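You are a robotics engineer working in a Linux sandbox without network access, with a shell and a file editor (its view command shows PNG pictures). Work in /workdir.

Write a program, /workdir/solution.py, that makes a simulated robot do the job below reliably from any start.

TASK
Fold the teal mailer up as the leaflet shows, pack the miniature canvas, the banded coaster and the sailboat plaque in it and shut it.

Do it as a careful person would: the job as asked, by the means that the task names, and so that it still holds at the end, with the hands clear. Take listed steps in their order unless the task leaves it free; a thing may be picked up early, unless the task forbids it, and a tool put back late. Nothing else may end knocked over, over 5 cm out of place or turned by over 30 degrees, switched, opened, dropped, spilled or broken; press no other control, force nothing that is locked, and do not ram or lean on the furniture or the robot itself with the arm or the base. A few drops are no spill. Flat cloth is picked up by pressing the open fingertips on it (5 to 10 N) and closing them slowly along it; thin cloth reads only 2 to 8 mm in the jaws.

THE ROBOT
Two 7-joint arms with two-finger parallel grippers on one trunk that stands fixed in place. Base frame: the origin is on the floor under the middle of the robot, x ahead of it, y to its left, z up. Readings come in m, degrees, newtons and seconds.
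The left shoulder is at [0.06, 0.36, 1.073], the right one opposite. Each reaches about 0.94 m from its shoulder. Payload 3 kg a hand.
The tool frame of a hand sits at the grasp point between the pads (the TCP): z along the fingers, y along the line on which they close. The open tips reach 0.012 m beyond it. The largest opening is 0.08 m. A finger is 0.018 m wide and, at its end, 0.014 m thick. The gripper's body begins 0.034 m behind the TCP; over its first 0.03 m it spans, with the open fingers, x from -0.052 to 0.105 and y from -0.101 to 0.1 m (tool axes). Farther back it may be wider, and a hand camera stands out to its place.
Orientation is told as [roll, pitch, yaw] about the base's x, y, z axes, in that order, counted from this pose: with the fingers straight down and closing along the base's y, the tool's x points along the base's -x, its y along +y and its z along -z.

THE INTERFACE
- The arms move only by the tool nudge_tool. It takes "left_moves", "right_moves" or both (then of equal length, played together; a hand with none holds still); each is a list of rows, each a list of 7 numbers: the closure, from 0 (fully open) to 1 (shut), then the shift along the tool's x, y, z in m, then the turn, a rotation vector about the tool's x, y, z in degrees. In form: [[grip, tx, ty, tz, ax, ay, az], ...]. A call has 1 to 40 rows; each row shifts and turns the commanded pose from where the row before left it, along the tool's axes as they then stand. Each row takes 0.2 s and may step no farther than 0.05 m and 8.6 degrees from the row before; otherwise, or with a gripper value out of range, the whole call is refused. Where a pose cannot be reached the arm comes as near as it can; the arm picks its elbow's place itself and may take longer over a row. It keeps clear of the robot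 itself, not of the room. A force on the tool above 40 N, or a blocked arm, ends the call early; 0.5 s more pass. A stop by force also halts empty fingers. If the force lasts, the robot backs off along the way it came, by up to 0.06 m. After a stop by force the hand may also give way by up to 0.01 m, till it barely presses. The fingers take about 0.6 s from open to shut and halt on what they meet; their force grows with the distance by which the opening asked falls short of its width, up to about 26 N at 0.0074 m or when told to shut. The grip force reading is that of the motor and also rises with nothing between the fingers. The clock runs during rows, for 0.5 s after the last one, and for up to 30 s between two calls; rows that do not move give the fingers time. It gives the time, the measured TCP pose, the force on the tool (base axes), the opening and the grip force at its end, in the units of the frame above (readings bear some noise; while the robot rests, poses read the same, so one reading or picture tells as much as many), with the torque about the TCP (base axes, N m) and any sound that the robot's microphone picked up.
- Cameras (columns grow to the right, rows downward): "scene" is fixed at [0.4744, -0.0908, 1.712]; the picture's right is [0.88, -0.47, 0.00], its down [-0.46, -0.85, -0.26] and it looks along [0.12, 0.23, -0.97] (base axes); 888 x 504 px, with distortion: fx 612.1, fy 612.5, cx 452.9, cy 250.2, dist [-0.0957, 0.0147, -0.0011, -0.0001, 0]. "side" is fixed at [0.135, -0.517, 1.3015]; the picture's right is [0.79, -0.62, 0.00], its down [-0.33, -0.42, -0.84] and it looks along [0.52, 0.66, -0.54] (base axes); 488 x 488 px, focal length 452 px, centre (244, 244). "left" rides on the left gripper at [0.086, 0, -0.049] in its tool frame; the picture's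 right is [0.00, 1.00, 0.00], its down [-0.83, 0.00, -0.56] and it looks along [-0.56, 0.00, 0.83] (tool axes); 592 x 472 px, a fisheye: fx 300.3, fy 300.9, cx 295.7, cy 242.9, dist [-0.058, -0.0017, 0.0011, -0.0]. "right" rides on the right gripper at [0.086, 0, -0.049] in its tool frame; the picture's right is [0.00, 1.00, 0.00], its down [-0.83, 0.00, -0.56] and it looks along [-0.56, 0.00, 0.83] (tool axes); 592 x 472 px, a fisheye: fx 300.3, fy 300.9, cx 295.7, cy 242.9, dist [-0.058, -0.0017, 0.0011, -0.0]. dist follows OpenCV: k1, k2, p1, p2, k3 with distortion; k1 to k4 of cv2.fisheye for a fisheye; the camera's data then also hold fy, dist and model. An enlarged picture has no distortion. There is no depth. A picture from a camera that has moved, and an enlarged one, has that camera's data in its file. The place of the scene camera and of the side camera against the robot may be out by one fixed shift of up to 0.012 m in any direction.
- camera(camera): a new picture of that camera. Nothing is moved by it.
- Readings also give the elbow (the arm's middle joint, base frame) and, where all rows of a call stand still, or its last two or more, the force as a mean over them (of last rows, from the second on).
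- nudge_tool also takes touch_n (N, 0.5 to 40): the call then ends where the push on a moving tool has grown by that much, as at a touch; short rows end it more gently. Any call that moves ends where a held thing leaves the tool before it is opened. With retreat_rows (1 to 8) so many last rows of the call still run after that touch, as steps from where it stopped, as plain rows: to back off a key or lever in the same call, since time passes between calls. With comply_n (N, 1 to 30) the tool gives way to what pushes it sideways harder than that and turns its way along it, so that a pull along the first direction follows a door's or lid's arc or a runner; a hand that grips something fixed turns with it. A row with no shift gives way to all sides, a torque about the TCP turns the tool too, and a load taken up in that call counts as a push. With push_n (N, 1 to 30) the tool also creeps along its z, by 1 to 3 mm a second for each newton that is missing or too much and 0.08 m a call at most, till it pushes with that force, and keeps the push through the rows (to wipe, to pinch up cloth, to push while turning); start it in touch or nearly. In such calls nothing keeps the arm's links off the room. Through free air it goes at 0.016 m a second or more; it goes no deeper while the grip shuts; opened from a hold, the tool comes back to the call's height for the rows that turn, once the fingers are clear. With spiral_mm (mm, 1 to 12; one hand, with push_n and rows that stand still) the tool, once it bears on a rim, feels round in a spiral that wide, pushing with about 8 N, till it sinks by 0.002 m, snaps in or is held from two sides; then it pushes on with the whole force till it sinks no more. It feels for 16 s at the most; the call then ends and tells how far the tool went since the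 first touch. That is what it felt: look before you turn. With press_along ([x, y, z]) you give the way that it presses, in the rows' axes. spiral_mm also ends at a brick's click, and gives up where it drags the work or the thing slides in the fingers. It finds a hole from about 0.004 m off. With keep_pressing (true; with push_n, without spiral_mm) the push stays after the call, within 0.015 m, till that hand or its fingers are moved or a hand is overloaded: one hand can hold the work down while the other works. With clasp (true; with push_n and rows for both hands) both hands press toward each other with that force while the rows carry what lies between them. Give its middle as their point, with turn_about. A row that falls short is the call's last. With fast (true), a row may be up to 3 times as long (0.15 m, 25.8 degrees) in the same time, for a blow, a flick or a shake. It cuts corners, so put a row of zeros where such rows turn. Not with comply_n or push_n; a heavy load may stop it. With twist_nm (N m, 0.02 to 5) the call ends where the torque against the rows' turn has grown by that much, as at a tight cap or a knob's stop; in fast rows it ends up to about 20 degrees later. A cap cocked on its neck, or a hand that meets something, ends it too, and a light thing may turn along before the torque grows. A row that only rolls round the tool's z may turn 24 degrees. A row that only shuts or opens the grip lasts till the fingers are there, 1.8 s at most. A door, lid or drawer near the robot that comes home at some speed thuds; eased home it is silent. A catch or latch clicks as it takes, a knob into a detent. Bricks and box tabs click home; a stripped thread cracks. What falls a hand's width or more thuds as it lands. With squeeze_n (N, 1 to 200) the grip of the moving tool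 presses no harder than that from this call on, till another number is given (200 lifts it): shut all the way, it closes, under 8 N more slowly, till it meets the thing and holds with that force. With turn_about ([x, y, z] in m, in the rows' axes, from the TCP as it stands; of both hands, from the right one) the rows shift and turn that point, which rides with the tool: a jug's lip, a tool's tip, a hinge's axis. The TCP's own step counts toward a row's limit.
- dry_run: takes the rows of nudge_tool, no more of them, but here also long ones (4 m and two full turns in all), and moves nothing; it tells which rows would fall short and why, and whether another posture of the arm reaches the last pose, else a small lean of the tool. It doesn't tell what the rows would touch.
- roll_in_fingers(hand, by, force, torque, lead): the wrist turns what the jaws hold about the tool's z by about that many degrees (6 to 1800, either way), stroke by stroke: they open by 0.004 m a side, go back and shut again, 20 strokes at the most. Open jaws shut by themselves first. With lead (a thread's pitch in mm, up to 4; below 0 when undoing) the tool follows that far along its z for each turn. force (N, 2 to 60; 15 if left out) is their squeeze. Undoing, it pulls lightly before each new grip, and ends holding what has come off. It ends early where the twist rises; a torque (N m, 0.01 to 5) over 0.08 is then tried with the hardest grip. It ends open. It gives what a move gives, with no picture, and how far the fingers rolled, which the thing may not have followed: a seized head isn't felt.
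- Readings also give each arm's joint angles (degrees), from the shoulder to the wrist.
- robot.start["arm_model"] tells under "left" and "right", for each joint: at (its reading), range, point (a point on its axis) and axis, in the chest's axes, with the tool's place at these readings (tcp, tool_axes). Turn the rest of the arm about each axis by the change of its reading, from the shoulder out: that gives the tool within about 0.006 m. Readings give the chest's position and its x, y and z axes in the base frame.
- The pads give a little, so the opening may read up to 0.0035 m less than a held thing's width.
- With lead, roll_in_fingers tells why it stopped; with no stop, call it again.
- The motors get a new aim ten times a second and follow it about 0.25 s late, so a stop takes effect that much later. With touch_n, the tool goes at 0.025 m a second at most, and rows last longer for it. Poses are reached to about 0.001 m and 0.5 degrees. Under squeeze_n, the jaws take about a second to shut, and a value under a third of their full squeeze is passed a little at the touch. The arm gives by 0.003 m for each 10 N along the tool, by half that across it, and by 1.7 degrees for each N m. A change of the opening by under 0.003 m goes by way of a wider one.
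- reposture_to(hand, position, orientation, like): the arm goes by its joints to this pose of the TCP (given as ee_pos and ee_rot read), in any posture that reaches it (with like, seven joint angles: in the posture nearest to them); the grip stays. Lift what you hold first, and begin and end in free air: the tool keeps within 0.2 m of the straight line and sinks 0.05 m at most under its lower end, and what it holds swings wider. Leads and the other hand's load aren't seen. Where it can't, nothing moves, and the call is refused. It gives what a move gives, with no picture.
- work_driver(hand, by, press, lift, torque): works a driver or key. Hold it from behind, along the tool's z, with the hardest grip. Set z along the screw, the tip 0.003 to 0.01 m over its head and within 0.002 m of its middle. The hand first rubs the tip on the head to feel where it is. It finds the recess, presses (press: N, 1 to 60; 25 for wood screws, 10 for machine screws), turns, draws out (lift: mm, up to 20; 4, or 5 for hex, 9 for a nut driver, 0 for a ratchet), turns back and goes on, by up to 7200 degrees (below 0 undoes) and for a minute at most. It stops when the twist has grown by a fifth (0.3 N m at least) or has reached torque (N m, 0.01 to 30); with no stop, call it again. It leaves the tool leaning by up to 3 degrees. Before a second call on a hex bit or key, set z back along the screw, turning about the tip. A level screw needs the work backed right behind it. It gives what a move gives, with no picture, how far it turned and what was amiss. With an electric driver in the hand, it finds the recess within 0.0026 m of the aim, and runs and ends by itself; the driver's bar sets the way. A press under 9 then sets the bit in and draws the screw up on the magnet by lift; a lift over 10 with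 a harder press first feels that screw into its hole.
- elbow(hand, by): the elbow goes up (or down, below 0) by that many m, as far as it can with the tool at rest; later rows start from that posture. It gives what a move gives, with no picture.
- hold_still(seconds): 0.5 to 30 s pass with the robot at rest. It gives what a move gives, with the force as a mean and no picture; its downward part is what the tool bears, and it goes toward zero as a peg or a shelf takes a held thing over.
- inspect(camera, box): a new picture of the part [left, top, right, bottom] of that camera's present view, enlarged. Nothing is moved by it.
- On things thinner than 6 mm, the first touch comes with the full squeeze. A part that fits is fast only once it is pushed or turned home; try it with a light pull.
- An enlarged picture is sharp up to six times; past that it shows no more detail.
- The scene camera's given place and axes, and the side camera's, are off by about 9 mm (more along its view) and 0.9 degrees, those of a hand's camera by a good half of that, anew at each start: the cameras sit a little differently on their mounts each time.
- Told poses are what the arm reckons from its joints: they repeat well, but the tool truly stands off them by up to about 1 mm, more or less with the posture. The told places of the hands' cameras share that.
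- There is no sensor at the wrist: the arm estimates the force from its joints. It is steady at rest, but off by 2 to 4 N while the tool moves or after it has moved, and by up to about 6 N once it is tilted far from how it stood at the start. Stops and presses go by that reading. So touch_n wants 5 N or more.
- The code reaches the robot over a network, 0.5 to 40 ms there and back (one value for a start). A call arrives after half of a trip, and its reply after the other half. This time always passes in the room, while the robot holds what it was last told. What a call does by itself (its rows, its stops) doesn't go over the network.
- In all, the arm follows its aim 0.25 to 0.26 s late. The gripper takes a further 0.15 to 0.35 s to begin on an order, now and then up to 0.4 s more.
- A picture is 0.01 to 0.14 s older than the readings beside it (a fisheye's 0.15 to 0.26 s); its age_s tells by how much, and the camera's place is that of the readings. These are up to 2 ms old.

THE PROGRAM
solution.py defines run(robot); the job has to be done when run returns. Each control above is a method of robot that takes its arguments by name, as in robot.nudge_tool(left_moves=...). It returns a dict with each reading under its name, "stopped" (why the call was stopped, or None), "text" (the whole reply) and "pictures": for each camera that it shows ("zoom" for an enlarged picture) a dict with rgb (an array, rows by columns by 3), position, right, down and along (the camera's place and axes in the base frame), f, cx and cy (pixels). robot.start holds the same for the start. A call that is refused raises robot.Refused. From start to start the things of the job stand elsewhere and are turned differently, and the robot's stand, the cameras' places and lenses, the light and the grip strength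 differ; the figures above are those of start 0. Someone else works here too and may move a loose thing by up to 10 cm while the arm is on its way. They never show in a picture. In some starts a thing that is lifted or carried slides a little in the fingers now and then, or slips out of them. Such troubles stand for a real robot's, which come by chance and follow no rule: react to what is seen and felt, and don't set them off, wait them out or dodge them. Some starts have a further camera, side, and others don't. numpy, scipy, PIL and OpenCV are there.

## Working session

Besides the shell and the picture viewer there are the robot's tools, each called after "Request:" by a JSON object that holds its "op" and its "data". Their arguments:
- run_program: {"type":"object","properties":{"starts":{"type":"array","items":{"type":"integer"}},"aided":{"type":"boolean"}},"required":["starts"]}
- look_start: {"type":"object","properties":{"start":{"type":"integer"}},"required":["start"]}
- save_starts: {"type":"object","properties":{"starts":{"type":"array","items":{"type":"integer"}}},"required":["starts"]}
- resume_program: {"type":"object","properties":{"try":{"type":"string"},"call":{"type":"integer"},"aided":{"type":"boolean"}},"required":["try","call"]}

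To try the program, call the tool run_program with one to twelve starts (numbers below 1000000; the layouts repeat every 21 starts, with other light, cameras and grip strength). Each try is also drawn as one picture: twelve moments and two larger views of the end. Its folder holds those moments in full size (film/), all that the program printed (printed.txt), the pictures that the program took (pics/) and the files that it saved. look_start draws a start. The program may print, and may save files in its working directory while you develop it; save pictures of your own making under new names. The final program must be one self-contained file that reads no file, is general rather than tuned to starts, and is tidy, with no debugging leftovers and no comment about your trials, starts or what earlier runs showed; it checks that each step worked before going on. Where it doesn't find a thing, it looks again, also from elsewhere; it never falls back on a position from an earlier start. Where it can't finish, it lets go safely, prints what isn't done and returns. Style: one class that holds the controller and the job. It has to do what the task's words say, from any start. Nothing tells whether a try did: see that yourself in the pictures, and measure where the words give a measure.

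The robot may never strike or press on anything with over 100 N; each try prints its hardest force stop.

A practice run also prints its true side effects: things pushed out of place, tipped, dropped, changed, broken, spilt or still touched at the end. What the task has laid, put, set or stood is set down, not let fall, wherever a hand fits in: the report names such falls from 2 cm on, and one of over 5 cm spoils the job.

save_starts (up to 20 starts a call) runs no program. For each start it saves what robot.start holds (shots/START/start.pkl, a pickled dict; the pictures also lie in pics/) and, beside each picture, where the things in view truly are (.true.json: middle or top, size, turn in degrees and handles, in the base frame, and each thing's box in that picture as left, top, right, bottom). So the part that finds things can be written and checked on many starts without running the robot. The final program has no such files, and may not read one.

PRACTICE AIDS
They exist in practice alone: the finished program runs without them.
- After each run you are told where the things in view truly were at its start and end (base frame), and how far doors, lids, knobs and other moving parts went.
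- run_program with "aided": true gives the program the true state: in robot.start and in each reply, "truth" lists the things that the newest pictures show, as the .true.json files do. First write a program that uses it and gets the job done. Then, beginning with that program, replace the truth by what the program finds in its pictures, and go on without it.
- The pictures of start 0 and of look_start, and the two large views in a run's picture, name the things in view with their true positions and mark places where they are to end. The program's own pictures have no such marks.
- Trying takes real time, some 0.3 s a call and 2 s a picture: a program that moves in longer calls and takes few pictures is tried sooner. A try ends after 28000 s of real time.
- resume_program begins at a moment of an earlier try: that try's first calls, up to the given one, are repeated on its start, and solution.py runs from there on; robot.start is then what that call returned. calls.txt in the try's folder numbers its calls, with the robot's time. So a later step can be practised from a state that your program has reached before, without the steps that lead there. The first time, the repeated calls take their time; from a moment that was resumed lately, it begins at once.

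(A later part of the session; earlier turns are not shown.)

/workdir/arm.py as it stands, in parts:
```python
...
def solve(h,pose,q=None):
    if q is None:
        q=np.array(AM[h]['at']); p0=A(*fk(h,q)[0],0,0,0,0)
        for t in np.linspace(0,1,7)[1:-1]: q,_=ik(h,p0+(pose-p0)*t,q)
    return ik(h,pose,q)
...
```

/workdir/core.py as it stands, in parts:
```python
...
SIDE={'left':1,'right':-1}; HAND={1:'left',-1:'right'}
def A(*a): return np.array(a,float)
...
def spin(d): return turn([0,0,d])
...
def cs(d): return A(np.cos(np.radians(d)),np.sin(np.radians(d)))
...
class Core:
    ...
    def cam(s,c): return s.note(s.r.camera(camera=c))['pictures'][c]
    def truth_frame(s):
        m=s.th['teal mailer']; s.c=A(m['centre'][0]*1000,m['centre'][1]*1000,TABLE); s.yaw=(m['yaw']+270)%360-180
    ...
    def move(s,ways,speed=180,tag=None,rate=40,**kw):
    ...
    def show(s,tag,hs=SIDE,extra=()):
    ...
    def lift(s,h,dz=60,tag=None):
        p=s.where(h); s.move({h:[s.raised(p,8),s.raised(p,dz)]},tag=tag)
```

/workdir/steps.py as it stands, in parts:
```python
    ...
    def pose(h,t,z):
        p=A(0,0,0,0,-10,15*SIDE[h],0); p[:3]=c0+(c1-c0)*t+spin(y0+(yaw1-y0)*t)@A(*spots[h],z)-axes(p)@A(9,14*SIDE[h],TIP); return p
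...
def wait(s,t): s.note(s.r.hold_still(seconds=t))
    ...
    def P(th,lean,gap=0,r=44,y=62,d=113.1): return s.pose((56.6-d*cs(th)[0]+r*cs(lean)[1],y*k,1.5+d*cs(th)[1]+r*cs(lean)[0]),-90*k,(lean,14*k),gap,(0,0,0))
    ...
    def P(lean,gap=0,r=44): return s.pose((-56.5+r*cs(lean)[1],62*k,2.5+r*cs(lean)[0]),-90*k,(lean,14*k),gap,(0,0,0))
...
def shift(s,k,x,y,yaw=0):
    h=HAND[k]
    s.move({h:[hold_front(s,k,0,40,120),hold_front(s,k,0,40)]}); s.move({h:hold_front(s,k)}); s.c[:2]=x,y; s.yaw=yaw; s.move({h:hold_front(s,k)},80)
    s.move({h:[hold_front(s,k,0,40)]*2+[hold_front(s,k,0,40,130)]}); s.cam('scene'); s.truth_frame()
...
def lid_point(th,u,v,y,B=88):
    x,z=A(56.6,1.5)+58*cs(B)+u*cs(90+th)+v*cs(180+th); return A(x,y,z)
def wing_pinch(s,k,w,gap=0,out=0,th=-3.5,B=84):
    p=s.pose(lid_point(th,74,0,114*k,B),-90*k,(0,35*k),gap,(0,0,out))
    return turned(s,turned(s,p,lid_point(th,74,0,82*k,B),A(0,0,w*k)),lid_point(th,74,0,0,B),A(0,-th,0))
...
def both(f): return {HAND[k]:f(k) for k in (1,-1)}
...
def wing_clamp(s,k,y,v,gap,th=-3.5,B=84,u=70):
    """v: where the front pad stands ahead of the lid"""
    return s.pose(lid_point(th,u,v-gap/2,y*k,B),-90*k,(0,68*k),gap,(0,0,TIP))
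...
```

Request:
{"op": "resume_program", "data": {"try": "080_start11", "call": 307, "aided": true}}

```text
start 11: the program ran to its end; ended at 372 s after 31 calls; force stops 0; side effects: mailer lid is still touched; mailer left dust is still touched; picture: runs/082_start11/film.png
truly, at the start (base frame, m): teal mailer middle [0.391, 0.138, 0.741], turned -91.0 degrees; miniature canvas middle [0.67, -0.128, 0.748], turned -156.0 degrees; teal mailer inside top [0.395, 0.138, 0.743], turned -91.0 degrees; banded coaster middle [0.64, -0.042, 0.748], turned 84.0 degrees; sailboat plaque middle [0.455, -0.146, 0.749], turned 91.0 degrees; teal mailer left back ear middle [0.478, 0.251, 0.741], turned to 0.0 degrees (shut 90.0, open 0.0); teal mailer left lid wing middle [0.564, 0.238, 0.741], turned to 0.0 degrees (shut 90.0, open 0.0); teal mailer left wall top middle [0.394, 0.293, 0.741], turned to 0.0 degrees (shut 90.0, open 0.0); teal mailer left outer wall middle [0.394, 0.261, 0.741], turned to -0.0 degrees (shut 90.0, open 0.0); teal mailer left inner wall middle [0.395, 0.325, 0.741], turned to 0.0 degrees (shut 90.0, open 0.0); teal mailer back wall middle [0.476, 0.136, 0.741], turned to -0.0 degrees (shut 90.0, open 0.0); teal mailer lid middle [0.56, 0.134, 0.741], turned to -0.0 degrees (shut 90.0, open 0.0); holed disc middle [0.535, 0.459, 0.75], turned -90.0 degrees; teal mailer tuck flap middle [0.64, 0.132, 0.741], turned to -0.0 degrees (shut 90.0, open 0.0); top knob middle [0.37, 0.464, 0.76], turned -90.0 degrees; teal mailer left front ear middle [0.309, 0.255, 0.741], turned to -0.0 degrees (shut 90.0, open 0.0)
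truly, at the end (base frame, m): teal mailer middle [0.488, 0.182, 0.742], turned -95.0 degrees; miniature canvas middle [0.494, 0.213, 0.752], turned 176.0 degrees; teal mailer inside top [0.492, 0.182, 0.743], turned -95.0 degrees; banded coaster middle [0.506, 0.138, 0.751], turned 76.0 degrees; sailboat plaque middle [0.46, 0.145, 0.752], turned 87.0 degrees; teal mailer left lid wing middle [0.539, 0.251, 0.856], turned to 111.5 degrees (shut 90.0, open 0.0); teal mailer lid middle [0.552, 0.176, 0.854], turned to 3.4 degrees (shut 90.0, open 0.0); teal mailer tuck flap middle [0.555, 0.175, 0.934], turned to 0.2 degrees (shut 90.0, open 0.0); teal mailer left wall top middle [0.496, 0.272, 0.8], turned to 85.1 degrees (shut 90.0, open 0.0); teal mailer left back ear middle [0.53, 0.268, 0.772], turned to 89.4 degrees (shut 90.0, open 0.0); teal mailer left inner wall middle [0.496, 0.268, 0.772], turned to 94.1 degrees (shut 90.0, open 0.0); teal mailer left outer wall middle [0.496, 0.275, 0.771], turned to 89.5 degrees (shut 90.0, open 0.0); teal mailer back wall middle [0.547, 0.176, 0.771], turned to 84.2 degrees (shut 90.0, open 0.0); teal mailer right lid wing middle [0.523, 0.098, 0.856], turned to 94.7 degrees (shut 90.0, open 0.0); teal mailer front wall middle [0.431, 0.187, 0.77], turned to 89.4 degrees (shut 90.0, open 0.0); teal mailer right wall top middle [0.479, 0.092, 0.8], turned to 81.6 degrees (shut 90.0, open 0.0)
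truly, parts that move: teal mailer left back ear turns from 90 (shut) to 0 (open) degrees: 0 at the start, 0 to 89.4 on the way, 89.4 at the end; teal mailer left lid wing turns from 90 (shut) to 0 (open) degrees: 0 at the start, 0 to 172 on the way, 111.5 at the end; teal mailer left wall top turns from 90 (shut) to 0 (open) degrees: 0 at the start, 0 to 85.2 on the way, 85.1 at the end; teal mailer left outer wall turns from 90 (shut) to 0 (open) degrees: -0 at the start, -0 to 89.5 on the way, 89.5 at the end; teal mailer left inner wall turns from 90 (shut) to 0 (open) degrees: 0 at the start, 0 to 94.1 on the way, 94.1 at the end; teal mailer back wall turns from 90 (shut) to 0 (open) degrees: -0 at the start, -0 to 84.2 on the way, 84.2 at the end; teal mailer lid turns from 90 (shut) to 0 (open) degrees: -0 at the start, -0 to 4.9 on the way, 3.4 at the end; teal mailer tuck flap turns from 90 (shut) to 0 (open) degrees: -0 at the start, -0 to 0.2 on the way, 0.2 at the end
[358] at |L [ 81 150 128] F[-3 -1 0] op47.6 q[ 107 -60 -113 131 20 40 -120] |R [ 82 -151 130] F[-3 3 -2] op47.6 q[ -30 38 50 125 77 39 -148] | Lo=90 Lt=85 Li=94 Ro=90 Rt=82 Ri=98 eLB=89 eRB=89 lid=2 wL=23 wR=23 M[0, 0, 1] 0/0
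[359] in |L [ 81 131 128] F[-4 0 -1] op47.6 |R [ 81 -130 127] F[-3 2 -2] op47.6 | M[1, 0, 2] 0/0
[360] in |L [ 66 119 130] F[-3 -1 -1] op47.6 |R [ 66 -119 130] F[-3 2 -4] op47.6 | wL=49 wR=46 M[3, 0, 2] 0/0
[361] in |L [ 55 102 130] F[-3 0 -2] op47.6 |R [ 55 -102 129] F[-2 0 -2] op47.6 | wL=72 wR=70 M[2, 1, 2] 0/0
[362] in |L [ 52 86 130] F[-3 0 1] op47.6 |R [ 52 -86 130] F[-3 0 -3] op47.6 | wL=90 wR=91 M[2, 0, 2] 1/0
[363] in |L [ 52 72 130] F[-2 0 1] op41.7 |R [ 52 -72 131] F[-3 1 -4] op42.0 | wL=118 wR=101 M[2, 6, 2] 0/0
[365] in |L [ 54 59 130] F[-4 0 1] op36.1 |R [ 54 -59 129] F[-2 0 -3] op36.1 | wL=137 wR=116 M[4, 11, 1] 0/0
[366] in |L [ 55 50 130] F[-3 -1 1] op31.4 |R [ 56 -50 130] F[-2 1 -2] op31.4 | B=84 wL=145 wR=136 M[4, 6, 1] 0/0
[369] clamp |L [ 69 50 129] F[-4 -2 1] op7.8 q[ 116 -63 -111 134 23 28 -119] |R [ 69 -50 129] F[-2 4 -2] op5.6 q[ -18 44 52 119 83 30 -148] | lid=5 wL=172 wR=172 M[7, 7, 2] -1/0
[372] off |L [ 52 130 130] F[-3 -2 0] op47.9 q[ 104 -59 -111 138 21 35 -121] |R [ 52 -129 130] F[-2 3 -2] op48.2 q[ -29 38 52 129 83 37 -152] | F=89 lid=3 wL=112 wR=95 M[5, 83, 2] -4/0
```

```bash
cd /workdir
cat >> steps.py <<'E'
def wings_crease(s):
    W=lambda *w:both(lambda k:[wing_clamp(s,k,*a) for a in w])
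    s.move(W((150,9,48)),tag='at'); s.joints=False
    s.move(W((130,10,48),(118,25,48),(102,36,48),(86,39,48),(72,36,42),(60,31,36),(50,27,31)),50,tag='in')
    s.move(both(lambda k:[wing_clamp(s,k,50,8,20)*A(1,1,1,1,1,1,0)]*8),50); s.cam(L); s.cam(R); s.show('clamp')
    s.move(W((52,30,40),(56,60,70),(56,60,70),(130,60,70)),60); s.cam(L); s.cam(R); s.cam('scene'); s.show('off')
def wings(s):
    s.move(both(lambda k:[wing_pinch(s,k,0,50,70),wing_pinch(s,k,0,50)]),tag='at')
    s.move(both(lambda k:wing_pinch(s,k,0)))
    s.move(both(lambda k:[wing_pinch(s,k,w) for w in (15,30,42,52)]),60); s.cam(L); s.cam(R); s.show('bent')
    s.move(both(lambda k:[wing_pinch(s,k,38),wing_pinch(s,k,24),wing_pinch(s,k,24,30),wing_pinch(s,k,24,30,45)]),60); s.cam(L); s.cam(R); s.cam('scene'); s.show('free'); s.truth_frame()
def tuck(s,h=L,th=-3.5,B=84):
    k=SIDE[h]; P=lambda t,gap=0,r=38:s.pose(lid_point(th,109.4+r*cs(t)[0],r*cs(t)[1],0,B),-90*k,(-t-th,0),gap,(0,0,0))
    s.move({h:[P(0,50,100),P(0,50)]},tag='at'); s.move({h:P(0)}); s.move({h:[P(t) for t in (15,30,45,56)]},60); s.cam(h); s.show('bent',[h])
    s.move({h:[P(40),P(26),P(26,30),P(26,30,85)]},60); s.cam(h); s.cam('scene'); s.show('free',[h]); s.truth_frame()
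    C=lambda u,v,gap:s.pose(lid_point(th,109.4+u,v-gap/2,0,B),-90*k,(-10,0),gap)
    s.move({h:C(62,12,48)})
    for a in ((48,13,48),(36,27,48),(20,38,48),(4,41,48),(-10,37,42),(-22,31,36),(-33,27,31)): s.move({h:C(*a)},50); s.cam(h); s.cam('scene'); s.show('in',[h])
    s.move({h:[C(-35,8,20)*A(1,1,1,1,1,1,0)]*8},50); s.cam(h); s.show('clamp',[h])
    s.move({h:[C(-32,30,40),C(-28,63,72),C(-28,63,72),C(50,63,72)]},60); s.cam(h); s.cam('scene'); s.show('off',[h]); s.truth_frame()
E
cat > solution.py <<'E'
import sys; sys.path.insert(0,'/workdir')
from steps import *
@guarded
def run(s):
    s.cam('left'); s.cam('scene'); s.truth_frame()
    shift(s,-1,480,110)
    s.move({R:s.pose((-20,-280,200),90,(0,-20),50),L:s.pose((20,200,270),-90,(0,10),50)})
    tuck(s)
    s.move({L:s.pose((20,230,260),-90,(0,20),50)})
    wings(s); wings_crease(s)
E
```

```text
(no output)
```

Request:
{"op": "resume_program", "data": {"try": "079_start11", "call": 288, "aided": true}}

```text
start 11: the program ran to its end; ended at 390 s after 61 calls; force stops 0; side effects: mailer right dust is still touched; picture: runs/083_start11/film.png
truly, at the start (base frame, m): teal mailer middle [0.391, 0.138, 0.741], turned -91.0 degrees; miniature canvas middle [0.67, -0.128, 0.748], turned -156.0 degrees; teal mailer inside top [0.395, 0.138, 0.743], turned -91.0 degrees; banded coaster middle [0.64, -0.042, 0.748], turned 84.0 degrees; sailboat plaque middle [0.455, -0.146, 0.749], turned 91.0 degrees; teal mailer left back ear middle [0.478, 0.251, 0.741], turned to 0.0 degrees (shut 90.0, open 0.0); teal mailer left lid wing middle [0.564, 0.238, 0.741], turned to 0.0 degrees (shut 90.0, open 0.0); teal mailer left wall top middle [0.394, 0.293, 0.741], turned to 0.0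 degrees (shut 90.0, open 0.0); teal mailer left outer wall middle [0.394, 0.261, 0.741], turned to -0.0 degrees (shut 90.0, open 0.0); teal mailer left inner wall middle [0.395, 0.325, 0.741], turned to 0.0 degrees (shut 90.0, open 0.0); teal mailer back wall middle [0.476, 0.136, 0.741], turned to -0.0 degrees (shut 90.0, open 0.0); teal mailer lid middle [0.56, 0.134, 0.741], turned to -0.0 degrees (shut 90.0, open 0.0); holed disc middle [0.535, 0.459, 0.75], turned -90.0 degrees; teal mailer tuck flap middle [0.64, 0.132, 0.741], turned to -0.0 degrees (shut 90.0, open 0.0); top knob middle [0.37, 0.464, 0.76], turned -90.0 degrees; teal mailer left front ear middle [0.309, 0.255, 0.741], turned to -0.0 degrees (shut 90.0, open 0.0)
truly, at the end (base frame, m): teal mailer middle [0.529, 0.115, 0.741], turned -89.0 degrees; miniature canvas middle [0.522, 0.153, 0.751], turned 180.0 degrees; teal mailer inside top [0.533, 0.115, 0.743], turned -89.0 degrees; banded coaster middle [0.542, 0.074, 0.751], turned 85.0 degrees; sailboat plaque middle [0.498, 0.078, 0.752], turned 92.0 degrees; teal mailer right lid wing middle [0.559, 0.013, 0.849], turned to 10.0 degrees (shut 90.0, open 0.0); teal mailer left lid wing middle [0.555, 0.219, 0.848], turned to 11.2 degrees (shut 90.0, open 0.0); teal mailer left wall top middle [0.527, 0.205, 0.8], turned to 89.5 degrees (shut 90.0, open 0.0); teal mailer right wall top middle [0.53, 0.025, 0.8], turned to 88.5 degrees (shut 90.0, open 0.0); teal mailer left outer wall middle [0.527, 0.209, 0.771], turned to 89.5 degrees (shut 90.0, open 0.0); teal mailer right outer wall middle [0.53, 0.022, 0.771], turned to 89.5 degrees (shut 90.0, open 0.0); teal mailer right inner wall middle [0.53, 0.029, 0.771], turned to 90.8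 degrees (shut 90.0, open 0.0); teal mailer left inner wall middle [0.527, 0.202, 0.771], turned to 89.8 degrees (shut 90.0, open 0.0); teal mailer lid middle [0.561, 0.116, 0.849], turned to 23.8 degrees (shut 90.0, open 0.0); teal mailer tuck flap middle [0.524, 0.115, 0.921], turned to 5.9 degrees (shut 90.0, open 0.0); teal mailer back wall middle [0.585, 0.116, 0.771], turned to 91.2 degrees (shut 90.0, open 0.0)
truly, parts that move: teal mailer left back ear turns from 90 (shut) to 0 (open) degrees: 0 at the start, 0 to 89.5 on the way, 89.5 at the end; teal mailer left lid wing turns from 90 (shut) to 0 (open) degrees: 0 at the start, -1.3 to 30 on the way, 11.2 at the end; teal mailer left wall top turns from 90 (shut) to 0 (open) degrees: 0 at the start, 0 to 90.4 on the way, 89.5 at the end; teal mailer left outer wall turns from 90 (shut) to 0 (open) degrees: -0 at the start, -0 to 89.6 on the way, 89.5 at the end; teal mailer left inner wall turns from 90 (shut) to 0 (open) degrees: 0 at the start, 0 to 94.2 on the way, 89.8 at the end; teal mailer back wall turns from 90 (shut) to 0 (open) degrees: -0 at the start, -0 to 91.3 on the way, 91.2 at the end; teal mailer lid turns from 90 (shut) to 0 (open) degrees: -0 at the start, -0 to 41.3 on the way, 23.8 at the end; teal mailer tuck flap turns from 90 (shut) to 0 (open) degrees: -0 at the start, -2.5 to 35.4 on the way, 5.9 at the end
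[349] at |L [ 70 1 194] F[-1 -1 -2] op50.4 q[ 65 14 -39 123 14 50 -73] | B=84 Lt=85 Li=94 Rt=82 Ri=98 eLB=89 eRB=89 lid=2 M[0, 0, 1] 0/0
[352] bent |L [ 48 -1 185] F[-1 -3 -1] op2.8 q[114 59 -87 150 -43 -29 11] | F=90 B=87 Ro=90 lid=17 tuck=35 M[40, -1, 3] 0/2
[355] free |L [ 42 1 235] F[0 0 0] op29.7 q[ 77 -6 -49 142 -37 26 -31] | lid=5 tuck=14 M[26, 1, 1] 0/0
[357] in |L [ 82 -1 215] F[ 0 -2 1] op47.6 q[ 74 14 -49 126 10 36 -70] | M[0, 0, 1] 0/0
[358] in |L [ 69 -1 205] F[ 0 -2 0] op47.6 q[ 75 13 -49 128 9 34 -69] | lid=10 M[0, 0, 1] 0/0
[359] in |L [ 57 0 189] F[0 0 2] op47.6 q[ 75 13 -48 131 10 32 -69] | B=89 Lo=90 lid=17 M[0, 0, 1] 0/0
[360] in |L [ 52 0 174] F[ 1 -1 4] op47.6 q[ 74 15 -46 132 11 30 -70] | B=91 lid=19 M[0, 0, 1] 0/0
[361] in |L [ 52 -1 164] F[-6 -1 12] op42.0 q[ 72 16 -44 132 14 29 -72] | lid=34 tuck=10 M[1, 0, 10] 0/9
[362] in |L [ 56 2 142] F[-1 1 3] op35.8 q[ 72 20 -43 132 18 26 -74] | Lt=88 Li=92 Rt=86 Ri=93 lid=38 tuck=16 M[30, 2, 1] 2/0
[363] in |L [ 55 0 136] F[-1 -1 3] op30.5 q[ 71 20 -42 132 19 25 -75] | lid=41 M[35, 1, 1] 2/0
[365] clamp |L [ 70 0 133] F[-3 -1 2] op0.0 q[ 68 22 -40 129 21 26 -77] | tuck=19 M[50, 2, 1] 3/0
[368] off |L [ 45 0 219] F[0 0 0] op72.0 q[ 79 6 -51 132 0 35 -62] | lid=22 tuck=14 M[48, 4, 1] 3/0
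[372] at |L [ 66 107 122] F[-2 -2 0] op50.1 q[ 130 -39 -123 125 6 33 -91] |R [ 66 -108 122] F[ 0 1 -1] op49.8 q[ -1 38 32 107 27 33 -90] | lid=24 wR=2 M[0, 0, 1] 0/0
[376] bent |L [ 48 102 127] F[-3 11 2] op0.0 q[ 143 -26 -127 143 28 -9 -55] |R [ 49 -102 127] F[ -2 -11 0] op0.0 q[ 27 30 13 121 41 -3 -46] | lid=17 wL=30 wR=25 M[-1, 1, 2] 0/0
[379] free |L [ 48 124 158] F[-2 -1 -2] op30.0 q[ 120 -27 -113 139 19 16 -78] |R [ 46 -123 158] F[-2 2 -3] op30.0 q[ 3 26 31 120 39 16 -75] | eLF=90 lid=23 wL=12 wR=10 tuck=6 M[-2, 2, 1] -1/0
[381] at |L [ 81 149 128] F[-2 -1 0] op47.9 q[ 110 -67 -114 119 12 42 -112] |R [ 83 -151 129] F[-2 4 -2] op47.9 q[ -29 54 54 109 51 35 -130] | eRF=90 M[0, 0, 1] 0/0
[385] in |L [ 56 51 131] F[-3 3 2] op30.8 |R [ 55 -50 130] F[-3 0 2] op30.8 | Lt=90 Li=90 Rt=89 Ri=92 lid=37 M[8, 2, 1] 0/0
[387] clamp |L [ 68 50 129] F[-5 1 2] op0.0 |R [ 69 -50 129] F[-4 1 2] op0.0 | lid=39 wR=8 M[22, 1, 1] 0/0
[390] off |L [ 42 129 129] F[-3 -1 1] op70.0 |R [ 42 -130 129] F[-2 4 -2] op70.0 | lid=24 wR=10 M[-23, -1, 1] -1/0
```

```bash
cd /workdir
cat >> steps.py <<'E'
def tuck(s,h=L,th=-3.5,B=84,y=-15):
    k=SIDE[h]; o=HAND[-k]; P=lambda t,gap=0,r=38:s.pose(lid_point(th,109.4+r*cs(t)[0],r*cs(t)[1],y*k,B),-90*k,(-t-th,0),gap,(0,0,0))
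    G=lambda gap=0,out=0:s.pose(lid_point(th,72,0,-110*k,B),90*k,(-th,-55*k),gap,(0,0,out))
    s.move({h:[P(0,50,100),P(0,50)],o:[G(50,70),G(50)]},tag='at'); s.move({h:P(0),o:G()}); s.move({h:[P(t) for t in (15,30,45,60)]},60); s.cam(h); s.cam(o); s.show('bent'); s.joints=False
    s.move({h:[P(42),P(28),P(28,30),P(28,30,85)]},60); s.cam(h); s.cam('scene'); s.show('free')
    C=lambda u,v,gap:s.pose(lid_point(th,109.4+u,v-gap/2,y*k,B),-90*k,(-10,0),gap)
    s.move({h:C(62,14,48)})
    for a in ((46,15,48),(36,27,48),(20,38,48),(4,41,48),(-10,37,42),(-22,31,36),(-33,27,31)): s.move({h:C(*a)},50); s.cam(h); s.cam(o); s.show('in')
    s.move({h:[C(-35,8,20)*A(1,1,1,1,1,1,0)]*8},50); s.cam(h); s.show('clamp',[h])
    s.move({h:[C(-32,30,40),C(-28,63,72),C(-28,63,72),C(50,63,72)]},60); s.cam(h); s.cam('scene'); s.show('off',[h])
    s.move({o:[G(40),G(40,60)]}); s.cam(o); s.cam('scene'); s.show('off',[h]); s.truth_frame()
E
```

```text
(no output)
```

Request:
{"op": "resume_program", "data": {"try": "079_start11", "call": 288, "aided": true}}

```text
start 11: the program ran to its end; ended at 393 s after 65 calls; force stops 0; side effects: none; picture: runs/084_start11/film.png
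truly, at the start (base frame, m): teal mailer middle [0.391, 0.138, 0.741], turned -91.0 degrees; miniature canvas middle [0.67, -0.128, 0.748], turned -156.0 degrees; teal mailer inside top [0.395, 0.138, 0.743], turned -91.0 degrees; banded coaster middle [0.64, -0.042, 0.748], turned 84.0 degrees; sailboat plaque middle [0.455, -0.146, 0.749], turned 91.0 degrees; teal mailer left back ear middle [0.478, 0.251, 0.741], turned to 0.0 degrees (shut 90.0, open 0.0); teal mailer left lid wing middle [0.564, 0.238, 0.741], turned to 0.0 degrees (shut 90.0, open 0.0); teal mailer left wall top middle [0.394, 0.293, 0.741], turned to 0.0 degrees (shut 90.0, open 0.0); teal mailer left outer wall middle [0.394, 0.261, 0.741], turned to -0.0 degrees (shut 90.0, open 0.0); teal mailer left inner wall middle [0.395, 0.325, 0.741], turned to 0.0 degrees (shut 90.0, open 0.0); teal mailer back wall middle [0.476, 0.136, 0.741], turned to -0.0 degrees (shut 90.0, open 0.0); teal mailer lid middle [0.56, 0.134, 0.741], turned to -0.0 degrees (shut 90.0, open 0.0); holed disc middle [0.535, 0.459, 0.75], turned -90.0 degrees; teal mailer tuck flap middle [0.64, 0.132, 0.741], turned to -0.0 degrees (shut 90.0, open 0.0); top knob middle [0.37, 0.464, 0.76], turned -90.0 degrees; teal mailer left front ear middle [0.309, 0.255, 0.741], turned to -0.0 degrees (shut 90.0, open 0.0)
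truly, at the end (base frame, m): teal mailer middle [0.487, 0.112, 0.741], turned -89.0 degrees; miniature canvas middle [0.495, 0.151, 0.751], turned 177.0 degrees; teal mailer inside top [0.491, 0.112, 0.743], turned -89.0 degrees; banded coaster middle [0.508, 0.077, 0.751], turned 78.0 degrees; sailboat plaque middle [0.461, 0.084, 0.752], turned 88.0 degrees; teal mailer left lid wing middle [0.529, 0.194, 0.856], turned to 94.1 degrees (shut 90.0, open 0.0); teal mailer right lid wing middle [0.533, 0.032, 0.856], turned to 92.3 degrees (shut 90.0, open 0.0); teal mailer left wall top middle [0.484, 0.202, 0.8], turned to 85.1 degrees (shut 90.0, open 0.0); teal mailer right wall top middle [0.489, 0.022, 0.8], turned to 81.6 degrees (shut 90.0, open 0.0); teal mailer left back ear middle [0.519, 0.203, 0.772], turned to 89.4 degrees (shut 90.0, open 0.0); teal mailer right back ear middle [0.523, 0.023, 0.772], turned to 89.5 degrees (shut 90.0, open 0.0); teal mailer left outer wall middle [0.484, 0.206, 0.771], turned to 89.5 degrees (shut 90.0, open 0.0); teal mailer right outer wall middle [0.489, 0.019, 0.771], turned to 89.5 degrees (shut 90.0, open 0.0); teal mailer left inner wall middle [0.485, 0.198, 0.772], turned to 94.1 degrees (shut 90.0, open 0.0); teal mailer right inner wall middle [0.489, 0.026, 0.772], turned to 97.7 degrees (shut 90.0, open 0.0); teal mailer tuck flap middle [0.529, 0.113, 0.908], turned to 94.5 degrees (shut 90.0, open 0.0)
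truly, parts that move: teal mailer left back ear turns from 90 (shut) to 0 (open) degrees: 0 at the start, 0 to 89.4 on the way, 89.4 at the end; teal mailer left lid wing turns from 90 (shut) to 0 (open) degrees: 0 at the start, -1.3 to 172 on the way, 94.1 at the end; teal mailer left wall top turns from 90 (shut) to 0 (open) degrees: 0 at the start, 0 to 85.2 on the way, 85.1 at the end; teal mailer left outer wall turns from 90 (shut) to 0 (open) degrees: -0 at the start, -0 to 89.5 on the way, 89.5 at the end; teal mailer left inner wall turns from 90 (shut) to 0 (open) degrees: 0 at the start, 0 to 94.1 on the way, 94.1 at the end; teal mailer back wall turns from 90 (shut) to 0 (open) degrees: -0 at the start, -0 to 84.3 on the way, 84.2 at the end; teal mailer lid turns from 90 (shut) to 0 (open) degrees: -0 at the start, -0 to 5 on the way, 5 at the end; teal mailer tuck flap turns from 90 (shut) to 0 (open) degrees: -0 at the start, -0.1 to 172 on the way, 94.5 at the end
[349] at |L [ 70 -16 195] F[ 0 -1 0] op50.4 q[ 65 16 -38 121 15 51 -72] |R [ 66 -100 123] F[-1 2 -1] op49.8 q[ -6 31 36 122 75 35 -132] | F=89 B=84 Lt=85 Ro=90 Rt=82 Ri=98 eRB=90 lid=2 M[0, 0, 1] 0/0
[352] bent |L [ 47 -15 183] F[-2 1 3] op2.8 q[116 65 -86 151 -36 -30 11] |R [ 67 -100 124] F[ 1 2 -2] op2.8 q[ -6 31 36 122 75 35 -132] | eRF=90 tuck=58 M[1, -1, 2] 1/0
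[356] free |L [ 40 -18 234] F[0 0 0] op29.7 |R [ 67 -100 124] F[-2 4 -2] op2.8 | wR=-2 tuck=27 M[1, 1, 1] 0/0
[358] in |L [ 81 -15 218] F[-5 1 9] op48.2 |R [ 68 -101 124] F[ 1 3 -1] op2.8 | eLB=89 tuck=34 M[3, 1, 2] -2/1
[359] in |L [ 68 -14 203] F[-6 3 9] op48.4 |R [ 69 -102 124] F[ 2 2 -1] op2.8 | wR=-4 tuck=58 M[6, 3, 3] -4/1
[360] in |L [ 58 -15 188] F[-2 3 4] op47.9 |R [ 68 -102 124] F[ 0 0 -1] op2.8 | tuck=79 M[6, 2, 2] -3/1
[361] in |L [ 53 -15 173] F[-2 2 3] op47.9 |R [ 68 -101 124] F[ 0 0 -1] op2.8 | wR=-3 tuck=95 M[5, 1, 1] -2/0
[362] in |L [ 53 -15 160] F[-1 1 4] op41.7 |R [ 67 -101 124] F[ 0 1 -1] op2.8 | tuck=111 M[5, 2, 1] -2/0
[364] in |L [ 54 -15 146] F[0 0 4] op37.2 |R [ 67 -100 125] F[-2 3 -1] op2.8 | wR=-1 tuck=133 M[2, 0, 2] 0/0
[364] in |L [ 56 -15 137] F[-2 0 4] op31.4 |R [ 67 -100 124] F[-1 3 -1] op2.8 | tuck=147 M[0, -1, 2] 1/0
[367] clamp |L [ 68 -15 133] F[-6 -2 3] op10.6 | lid=4 tuck=172 M[5, 1, 2] -1/0
[369] off |L [ 46 -15 219] F[-2 -2 -1] op72.0 | lid=3 tuck=95 M[-2, -1, 2] 1/0
[371] off |L [ 46 -14 218] F[ 0 -1 0] op72.0 | M[-2, -2, 1] 1/0
[374] at |L [ 67 106 123] F[-3 -1 0] op50.1 |R [ 67 -105 123] F[-2 2 -1] op49.8 | Lo=90 M[0, 0, 1] 0/0
[378] bent |L [ 48 98 124] F[-1 1 3] op2.8 |R [ 47 -98 125] F[-2 -3 0] op2.8 | Li=94 wL=53 wR=51 M[1, 1, 2] -1/0
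[381] free |L [ 47 126 160] F[-1 -1 0] op29.7 |R [ 48 -129 160] F[-2 2 -2] op29.7 | wL=24 wR=23 M[1, 1, 1] 0/0
[383] at |L [ 82 151 128] F[-4 -1 0] op47.6 |R [ 81 -149 129] F[-3 4 -1] op47.6 | M[0, 0, 1] 0/0
[387] in |L [ 57 51 130] F[-2 0 -1] op31.4 |R [ 56 -50 129] F[-2 2 -2] op31.1 | wL=143 wR=140 M[4, 3, 2] -1/0
[390] clamp |L [ 68 49 129] F[-3 0 0] op7.3 |R [ 69 -51 129] F[-1 2 -2] op6.2 | lid=5 wL=172 wR=172 M[8, 3, 2] 0/0
[392] off |L [ 41 130 130] F[-3 -2 1] op69.7 |R [ 41 -129 130] F[-2 3 -3] op70.3 | wL=94 wR=92 M[8, 3, 1] 0/0
```

```bash
cd /workdir; tail -1 runs/084_start11/calls.txt
cat >> steps.py <<'E'
def corner(s,h,th,t,gap=40,B=85,up=0):
    lam=20-.6*th; a,b=-cs(90+th),cs(90+th+t); O=lid_point(th,109.4,0,0,B)[::2]-1.5*(a+b)/abs(a[0]*b[1]-a[1]*b[0])
    dt,dl=np.linalg.solve(np.c_[b,-a],gap*cs(180-lam)); x,z=O+(dt*b+dl*a)/2
    return s.pose((x,0,z+up),-90*SIDE[h],(lam,0),gap)
def shut(s,h=L):
    k=SIDE[h]; s.joints=True
    s.move({h:[corner(s,h,0,95,60,up=70),corner(s,h,0,95,60,up=22)]},tag='above')
    for th,t in ((2,100),(15,108),(30,108),(45,108),(58,110),(64,110),(71,108)): s.move({h:corner(s,h,th,t)},50); s.cam(h); s.cam('scene'); s.show('lid',[h]); s.joints=False
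    P=lambda th,lean:s.pose(lid_point(th,74,-1.5,0,86),-90*k,(lean,0),70,(0,35*k,TIP))
    for th in (72,80,86): s.move({h:P(th,-15)},30); s.cam(h); s.show('down',[h])
    r=s.move({h:P(93,-15)},10,touch_n=15); s.cam(h); s.show('down',[h]); wait(s,3)
    s.lift(h,70); s.cam(h); s.cam('scene'); s.show('off',[h]); wait(s,10); s.cam(h); s.cam('scene'); s.show('later',[h])
E
cat > solution.py <<'E'
import sys; sys.path.insert(0,'/workdir')
from steps import *
@guarded
def run(s):
    s.cam('left'); s.cam('scene'); s.truth_frame()
    s.move({R:[s.pose((30,-220,200),90,(0,-50),70),s.pose((-20,-330,220),90,(0,-20),50)],L:[s.pose((40,190,200),-90,(0,50),70),s.pose((40,130,260),-90,(0,10),60)]})
    shut(s)
    s.move({L:s.pose((-30,250,200),-60,(0,10),60)}); s.cam('scene'); s.cam(L)
E
```

```text
353 392.6 s camera
```

Request:
{"op": "resume_program", "data": {"try": "084_start11", "call": 353, "aided": true}}

```text
start 11: the program ran to its end; ended at 427 s after 43 calls; force stops 1, the hardest at 44 N; side effects: none; picture: runs/085_start11/film.png
truly, at the start (base frame, m): teal mailer middle [0.391, 0.138, 0.741], turned -91.0 degrees; miniature canvas middle [0.67, -0.128, 0.748], turned -156.0 degrees; teal mailer inside top [0.395, 0.138, 0.743], turned -91.0 degrees; banded coaster middle [0.64, -0.042, 0.748], turned 84.0 degrees; sailboat plaque middle [0.455, -0.146, 0.749], turned 91.0 degrees; teal mailer left back ear middle [0.478, 0.251, 0.741], turned to 0.0 degrees (shut 90.0, open 0.0); teal mailer left lid wing middle [0.564, 0.238, 0.741], turned to 0.0 degrees (shut 90.0, open 0.0); teal mailer left wall top middle [0.394, 0.293, 0.741], turned to 0.0 degrees (shut 90.0, open 0.0); teal mailer left outer wall middle [0.394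, 0.261, 0.741], turned to -0.0 degrees (shut 90.0, open 0.0); teal mailer left inner wall middle [0.395, 0.325, 0.741], turned to 0.0 degrees (shut 90.0, open 0.0); teal mailer back wall middle [0.476, 0.136, 0.741], turned to -0.0 degrees (shut 90.0, open 0.0); teal mailer lid middle [0.56, 0.134, 0.741], turned to -0.0 degrees (shut 90.0, open 0.0); holed disc middle [0.535, 0.459, 0.75], turned -90.0 degrees; teal mailer tuck flap middle [0.64, 0.132, 0.741], turned to -0.0 degrees (shut 90.0, open 0.0); top knob middle [0.37, 0.464, 0.76], turned -90.0 degrees; teal mailer left front ear middle [0.309, 0.255, 0.741], turned to -0.0 degrees (shut 90.0, open 0.0)
truly, at the end (base frame, m): teal mailer middle [0.549, 0.117, 0.741], turned -89.0 degrees; miniature canvas middle [0.563, 0.155, 0.751], turned -178.0 degrees; teal mailer inside top [0.553, 0.117, 0.743], turned -89.0 degrees; banded coaster middle [0.576, 0.082, 0.751], turned 79.0 degrees; sailboat plaque middle [0.534, 0.088, 0.752], turned 84.0 degrees; top knob middle [0.37, 0.464, 0.76], turned -90.0 degrees; teal mailer left lid wing middle [0.559, 0.198, 0.83], turned to 93.9 degrees (shut 90.0, open 0.0); teal mailer left wall top middle [0.546, 0.207, 0.8], turned to 84.1 degrees (shut 90.0, open 0.0); holed disc middle [0.535, 0.459, 0.75], turned -90.0 degrees; teal mailer left front ear middle [0.511, 0.206, 0.772], turned to 89.4 degrees (shut 90.0, open 0.0); spacer tube middle [0.37, 0.538, 0.787], turned -90.0 degrees; teal mailer left outer wall middle [0.546, 0.21, 0.771], turned to 89.5 degrees (shut 90.0, open 0.0); teal mailer left inner wall middle [0.546, 0.203, 0.772], turned to 95.1 degrees (shut 90.0, open 0.0); teal mailer tuck flap middle [0.526, 0.116, 0.868], turned to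 94.6 degrees (shut 90.0, open 0.0); teal mailer lid middle [0.578, 0.118, 0.843], turned to 44.4 degrees (shut 90.0, open 0.0); teal mailer right lid wing middle [0.563, 0.036, 0.83], turned to 92.1 degrees (shut 90.0, open 0.0)
truly, parts that move: teal mailer left back ear turns from 90 (shut) to 0 (open) degrees: 0 at the start, 0 to 89.4 on the way, 89.4 at the end; teal mailer left lid wing turns from 90 (shut) to 0 (open) degrees: 0 at the start, -1.3 to 172 on the way, 93.9 at the end; teal mailer left wall top turns from 90 (shut) to 0 (open) degrees: 0 at the start, 0 to 85.2 on the way, 84.1 at the end; teal mailer left outer wall turns from 90 (shut) to 0 (open) degrees: -0 at the start, -0 to 89.5 on the way, 89.5 at the end; teal mailer left inner wall turns from 90 (shut) to 0 (open) degrees: 0 at the start, 0 to 95.1 on the way, 95.1 at the end; teal mailer back wall turns from 90 (shut) to 0 (open) degrees: -0 at the start, -0 to 84.3 on the way, 84.2 at the end; teal mailer lid turns from 90 (shut) to 0 (open) degrees: -0 at the start, -0 to 84 on the way, 44.4 at the end; teal mailer tuck flap turns from 90 (shut) to 0 (open) degrees: -0 at the start, -0.1 to 172 on the way, 94.6 at the end
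[397] above |L [ 37 -1 181] F[ 0 1 11] op59.4 q[ 79 29 -58 114 33 73 -86] err[ 1.6 -1.1 3.7 -0. -0.4 0.2] | F=89 B=84 Lt=85 Li=94 Rt=82 Ri=98 eLB=89 lid=4 wL=94 wR=92 tuck=96 M[0, 0, 3] 0/1
[398] lid |L [ 39 -1 154] F[-1 -2 5] op40.0 q[ 77 32 -56 115 35 70 -88] | Ro=90 eLF=90 lid=64 M[13, 1, 37] 0/40
[399] lid |L [ 22 0 144] F[-1 -2 4] op40.0 | lid=74 M[14, 2, 38] 0/40
[400] lid |L [ 3 1 128] F[-1 -1 3] op40.3 | lid=84 M[14, 2, 37] 0/39
[401] lid |L [-12 0 112] F[0 0 1] op40.3 | lid=66 tuck=94 M[45, 2, 1] 0/0
[402] lid |L [-18 0 98] F[ 1 -1 11] op41.2 | F=84 eRF=89 lid=71 tuck=87 M[45, 2, 2] 0/1
[404] lid |L [-19 0 95] F[ 6 1 36] op43.4 | tuck=85 M[45, 2, 3] 0/1
[405] None |L [-18 0 94] F[ 0 -1 0] op58.2 err[ 7.4 0. 17.3 0.2 0.7 -0.2] | M[52, 3, 1] 1/0 stopped in row 2 (left hand): the force on the tool passed its limit at 44 N (the readings are from after the stop); the commanded pose is now the mea
[405] lid |L [-18 0 94] F[ 0 -1 0] op58.2 | M[52, 3, 1] 1/0
[406] down |L [-43 0 75] F[-1 -1 1] op70.3 | lid=44 tuck=90 M[61, 4, 1] 0/0
[407] down |L [-46 0 64] F[-1 0 0] op70.3 | M[61, 4, 1] 0/0
[408] down |L [-47 0 57] F[-2 -1 2] op70.3 | M[61, 4, 1] 0/0
[410] down |L [-47 0 49] F[-1 0 0] op70.3 | lid=47 tuck=98 M[62, 4, 1] 0/0
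[414] off |L [-48 0 118] F[ 0 -1 -2] op70.3 | lid=44 tuck=95 M[62, 4, 1] 0/0
[425] later |L [-48 0 118] F[-1 0 0] op70.3 | M[62, 4, 1] 0/0
```

```bash
cd /workdir; python3 - <<'E'
t=open('steps.py').read()
t=t.replace("[corner(s,h,0,95,60,up=70),corner(s,h,0,95,60,up=22)]","[corner(s,h,-7,100,40,up=70),corner(s,h,-7,100,40,up=2)]")
t=t.replace("((2,100),(15,108)","((0,100),(8,105),(15,108)")
open('steps.py','w').write(t)
E
```

```text
(no output)
```

Request:
{"op": "resume_program", "data": {"try": "084_start11", "call": 353, "aided": true}}

```text
start 11: the program ran to its end; ended at 426 s after 46 calls; force stops 1, the hardest at 46 N; side effects: none; picture: runs/086_start11/film.png
truly, at the start (base frame, m): teal mailer middle [0.391, 0.138, 0.741], turned -91.0 degrees; miniature canvas middle [0.67, -0.128, 0.748], turned -156.0 degrees; teal mailer inside top [0.395, 0.138, 0.743], turned -91.0 degrees; banded coaster middle [0.64, -0.042, 0.748], turned 84.0 degrees; sailboat plaque middle [0.455, -0.146, 0.749], turned 91.0 degrees; teal mailer left back ear middle [0.478, 0.251, 0.741], turned to 0.0 degrees (shut 90.0, open 0.0); teal mailer left lid wing middle [0.564, 0.238, 0.741], turned to 0.0 degrees (shut 90.0, open 0.0); teal mailer left wall top middle [0.394, 0.293, 0.741], turned to 0.0 degrees (shut 90.0, open 0.0); teal mailer left outer wall middle [0.394, 0.261, 0.741], turned to -0.0 degrees (shut 90.0, open 0.0); teal mailer left inner wall middle [0.395, 0.325, 0.741], turned to 0.0 degrees (shut 90.0, open 0.0); teal mailer back wall middle [0.476, 0.136, 0.741], turned to -0.0 degrees (shut 90.0, open 0.0); teal mailer lid middle [0.56, 0.134, 0.741], turned to -0.0 degrees (shut 90.0, open 0.0); holed disc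 middle [0.535, 0.459, 0.75], turned -90.0 degrees; teal mailer tuck flap middle [0.64, 0.132, 0.741], turned to -0.0 degrees (shut 90.0, open 0.0); top knob middle [0.37, 0.464, 0.76], turned -90.0 degrees; teal mailer left front ear middle [0.309, 0.255, 0.741], turned to -0.0 degrees (shut 90.0, open 0.0)
truly, at the end (base frame, m): teal mailer middle [0.46, 0.111, 0.741], turned -89.0 degrees; miniature canvas middle [0.469, 0.152, 0.751], turned 177.0 degrees; sailboat plaque middle [0.434, 0.081, 0.752], turned 88.0 degrees; teal mailer left lid wing middle [0.459, 0.192, 0.824], turned to 93.9 degrees (shut 90.0, open 0.0); teal mailer left wall top middle [0.458, 0.201, 0.8], turned to 85.0 degrees (shut 90.0, open 0.0); top knob middle [0.37, 0.464, 0.76], turned -90.0 degrees; teal mailer left outer wall middle [0.458, 0.205, 0.771], turned to 89.5 degrees (shut 90.0, open 0.0); holed disc middle [0.535, 0.459, 0.75], turned -90.0 degrees; teal mailer left inner wall middle [0.458, 0.197, 0.772], turned to 94.3 degrees (shut 90.0, open 0.0); spacer tube middle [0.37, 0.538, 0.787], turned -90.0 degrees; teal mailer tuck flap middle [0.421, 0.11, 0.857], turned to 94.5 degrees (shut 90.0, open 0.0); teal mailer lid middle [0.476, 0.111, 0.838], turned to 43.8 degrees (shut 90.0, open 0.0); teal mailer right lid wing middle [0.462, 0.03, 0.824], turned to 92.1 degrees (shut 90.0, open 0.0); teal mailer right wall top middle [0.462, 0.021, 0.8], turned to 81.3 degrees (shut 90.0, open 0.0); teal mailer right outer wall middle [0.462, 0.018, 0.771], turned to 89.6 degrees (shut 90.0, open 0.0); teal mailer front wall middle [0.403, 0.11, 0.77], turned to 89.4 degrees (shut 90.0, open 0.0)
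truly, parts that move: teal mailer left back ear turns from 90 (shut) to 0 (open) degrees: 0 at the start, 0 to 89.5 on the way, 89.5 at the end; teal mailer left lid wing turns from 90 (shut) to 0 (open) degrees: 0 at the start, 0 to 94.1 on the way, 93.9 at the end; teal mailer left wall top turns from 90 (shut) to 0 (open) degrees: 0 at the start, 0 to 85.1 on the way, 85 at the end; teal mailer left outer wall turns from 90 (shut) to 0 (open) degrees: -0 at the start, -0 to 89.5 on the way, 89.5 at the end; teal mailer left inner wall turns from 90 (shut) to 0 (open) degrees: 0 at the start, 0 to 94.3 on the way, 94.3 at the end; teal mailer back wall turns from 90 (shut) to 0 (open) degrees: -0 at the start, -0 to 91.3 on the way, 91.3 at the end; teal mailer lid turns from 90 (shut) to 0 (open) degrees: -0 at the start, -0 to 76.2 on the way, 43.8 at the end; teal mailer tuck flap turns from 90 (shut) to 0 (open) degrees: -0 at the start, -0 to 138.9 on the way, 94.5 at the end
[397] above |L [ 56 0 162] F[-1 1 1] op39.8 q[ 71 37 -54 106 37 80 -89] | B=84 Lt=85 Li=94 Rt=82 Ri=98 eLB=89 eRB=90 lid=3 wL=94 wR=92 tuck=95 M[0, 0, 1] 0/0
[398] lid |L [ 44 0 158] F[-1 -1 0] op39.8 q[ 76 33 -56 113 36 72 -88] | F=89 Lo=90 Ro=90 lid=6 tuck=99 M[-1, 0, 1] 0/0
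[399] lid |L [ 33 0 150] F[0 1 2] op40.0 | lid=11 tuck=108 M[-1, 0, 1] 0/0
[400] lid |L [ 22 0 143] F[0 0 1] op40.0 | B=86 tuck=116 M[-10, 0, 1] 0/0
[401] lid |L [ 4 0 130] F[ 0 -1 1] op40.3 | B=91 eRF=90 lid=15 tuck=126 M[-12, 0, 1] 0/0
[402] lid |L [-12 -1 112] F[0 0 4] op40.3 | lid=26 tuck=134 M[-19, -1, 1] 0/0
[403] lid |L [-21 -1 98] F[-6 0 11] op40.6 | eLF=90 lid=41 M[-19, -1, 2] 0/0
[404] lid |L [-21 1 84] F[-1 -1 6] op40.6 | lid=54 tuck=139 M[-15, -1, 1] 0/0
[405] lid |L [-26 0 76] F[1 0 4] op40.6 | lid=62 M[-16, -1, 1] 0/0
[406] down |L [-42 0 74] F[ 1 -1 3] op70.0 | lid=58 tuck=110 M[-26, -2, 1] 0/0
[407] down |L [-46 0 66] F[ 1 -1 6] op69.7 | lid=69 tuck=103 M[-26, -2, 1] 0/0
[408] down |L [-48 -2 61] F[-1 -5 28] op69.2 | lid=76 tuck=100 M[-26, -2, 1] 0/0
[409] down |L [-48 -1 62] F[-1 1 5] op69.7 | M[-27, -1, 1] 0/0
[414] off |L [-48 -2 130] F[-1 0 0] op69.7 | lid=44 tuck=95 M[-27, -1, 1] 0/0
[424] later |L [-48 -2 130] F[-1 0 1] op69.7 | M[-27, -1, 1] 0/0
```

```bash
cd /workdir; cat >> steps.py <<'E'
def shut(s,h=L):
    k=SIDE[h]; s.joints=False
    s.move({h:[corner(s,h,-7,100,40,up=70),corner(s,h,-7,100,40,up=2)]},tag='above'); c=s.c.copy()
    for th,t,dx in ((0,100,0),(8,105,0),(15,108,-3),(30,110,-8),(45,112,-12),(58,114,-14),(64,114,-14),(71,112,-14)):
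        s.c=c+spin(s.yaw)@A(dx,0,0); s.move({h:corner(s,h,th,t)},50); s.cam(h); s.show('lid',[h])
    P=lambda th,lean:s.pose(lid_point(th,74,-1.5,0,86),-90*k,(lean,0),60,(0,30*k,TIP))
    for th,lean in ((73,-8),(80,3),(85,8)): s.move({h:P(th,lean)},30); s.cam(h); s.show('down',[h])
    r=s.move({h:P(95,8)},10,touch_n=20); s.cam(h); s.show('down',[h]); print(r['text'][-200:]); wait(s,3); s.cam(h); s.show('held',[h])
    s.lift(h,70); s.cam(h); s.cam('scene'); s.show('off',[h]); wait(s,10); s.cam(h); s.cam('scene'); s.show('later',[h])
E
```

```text
(no output)
```

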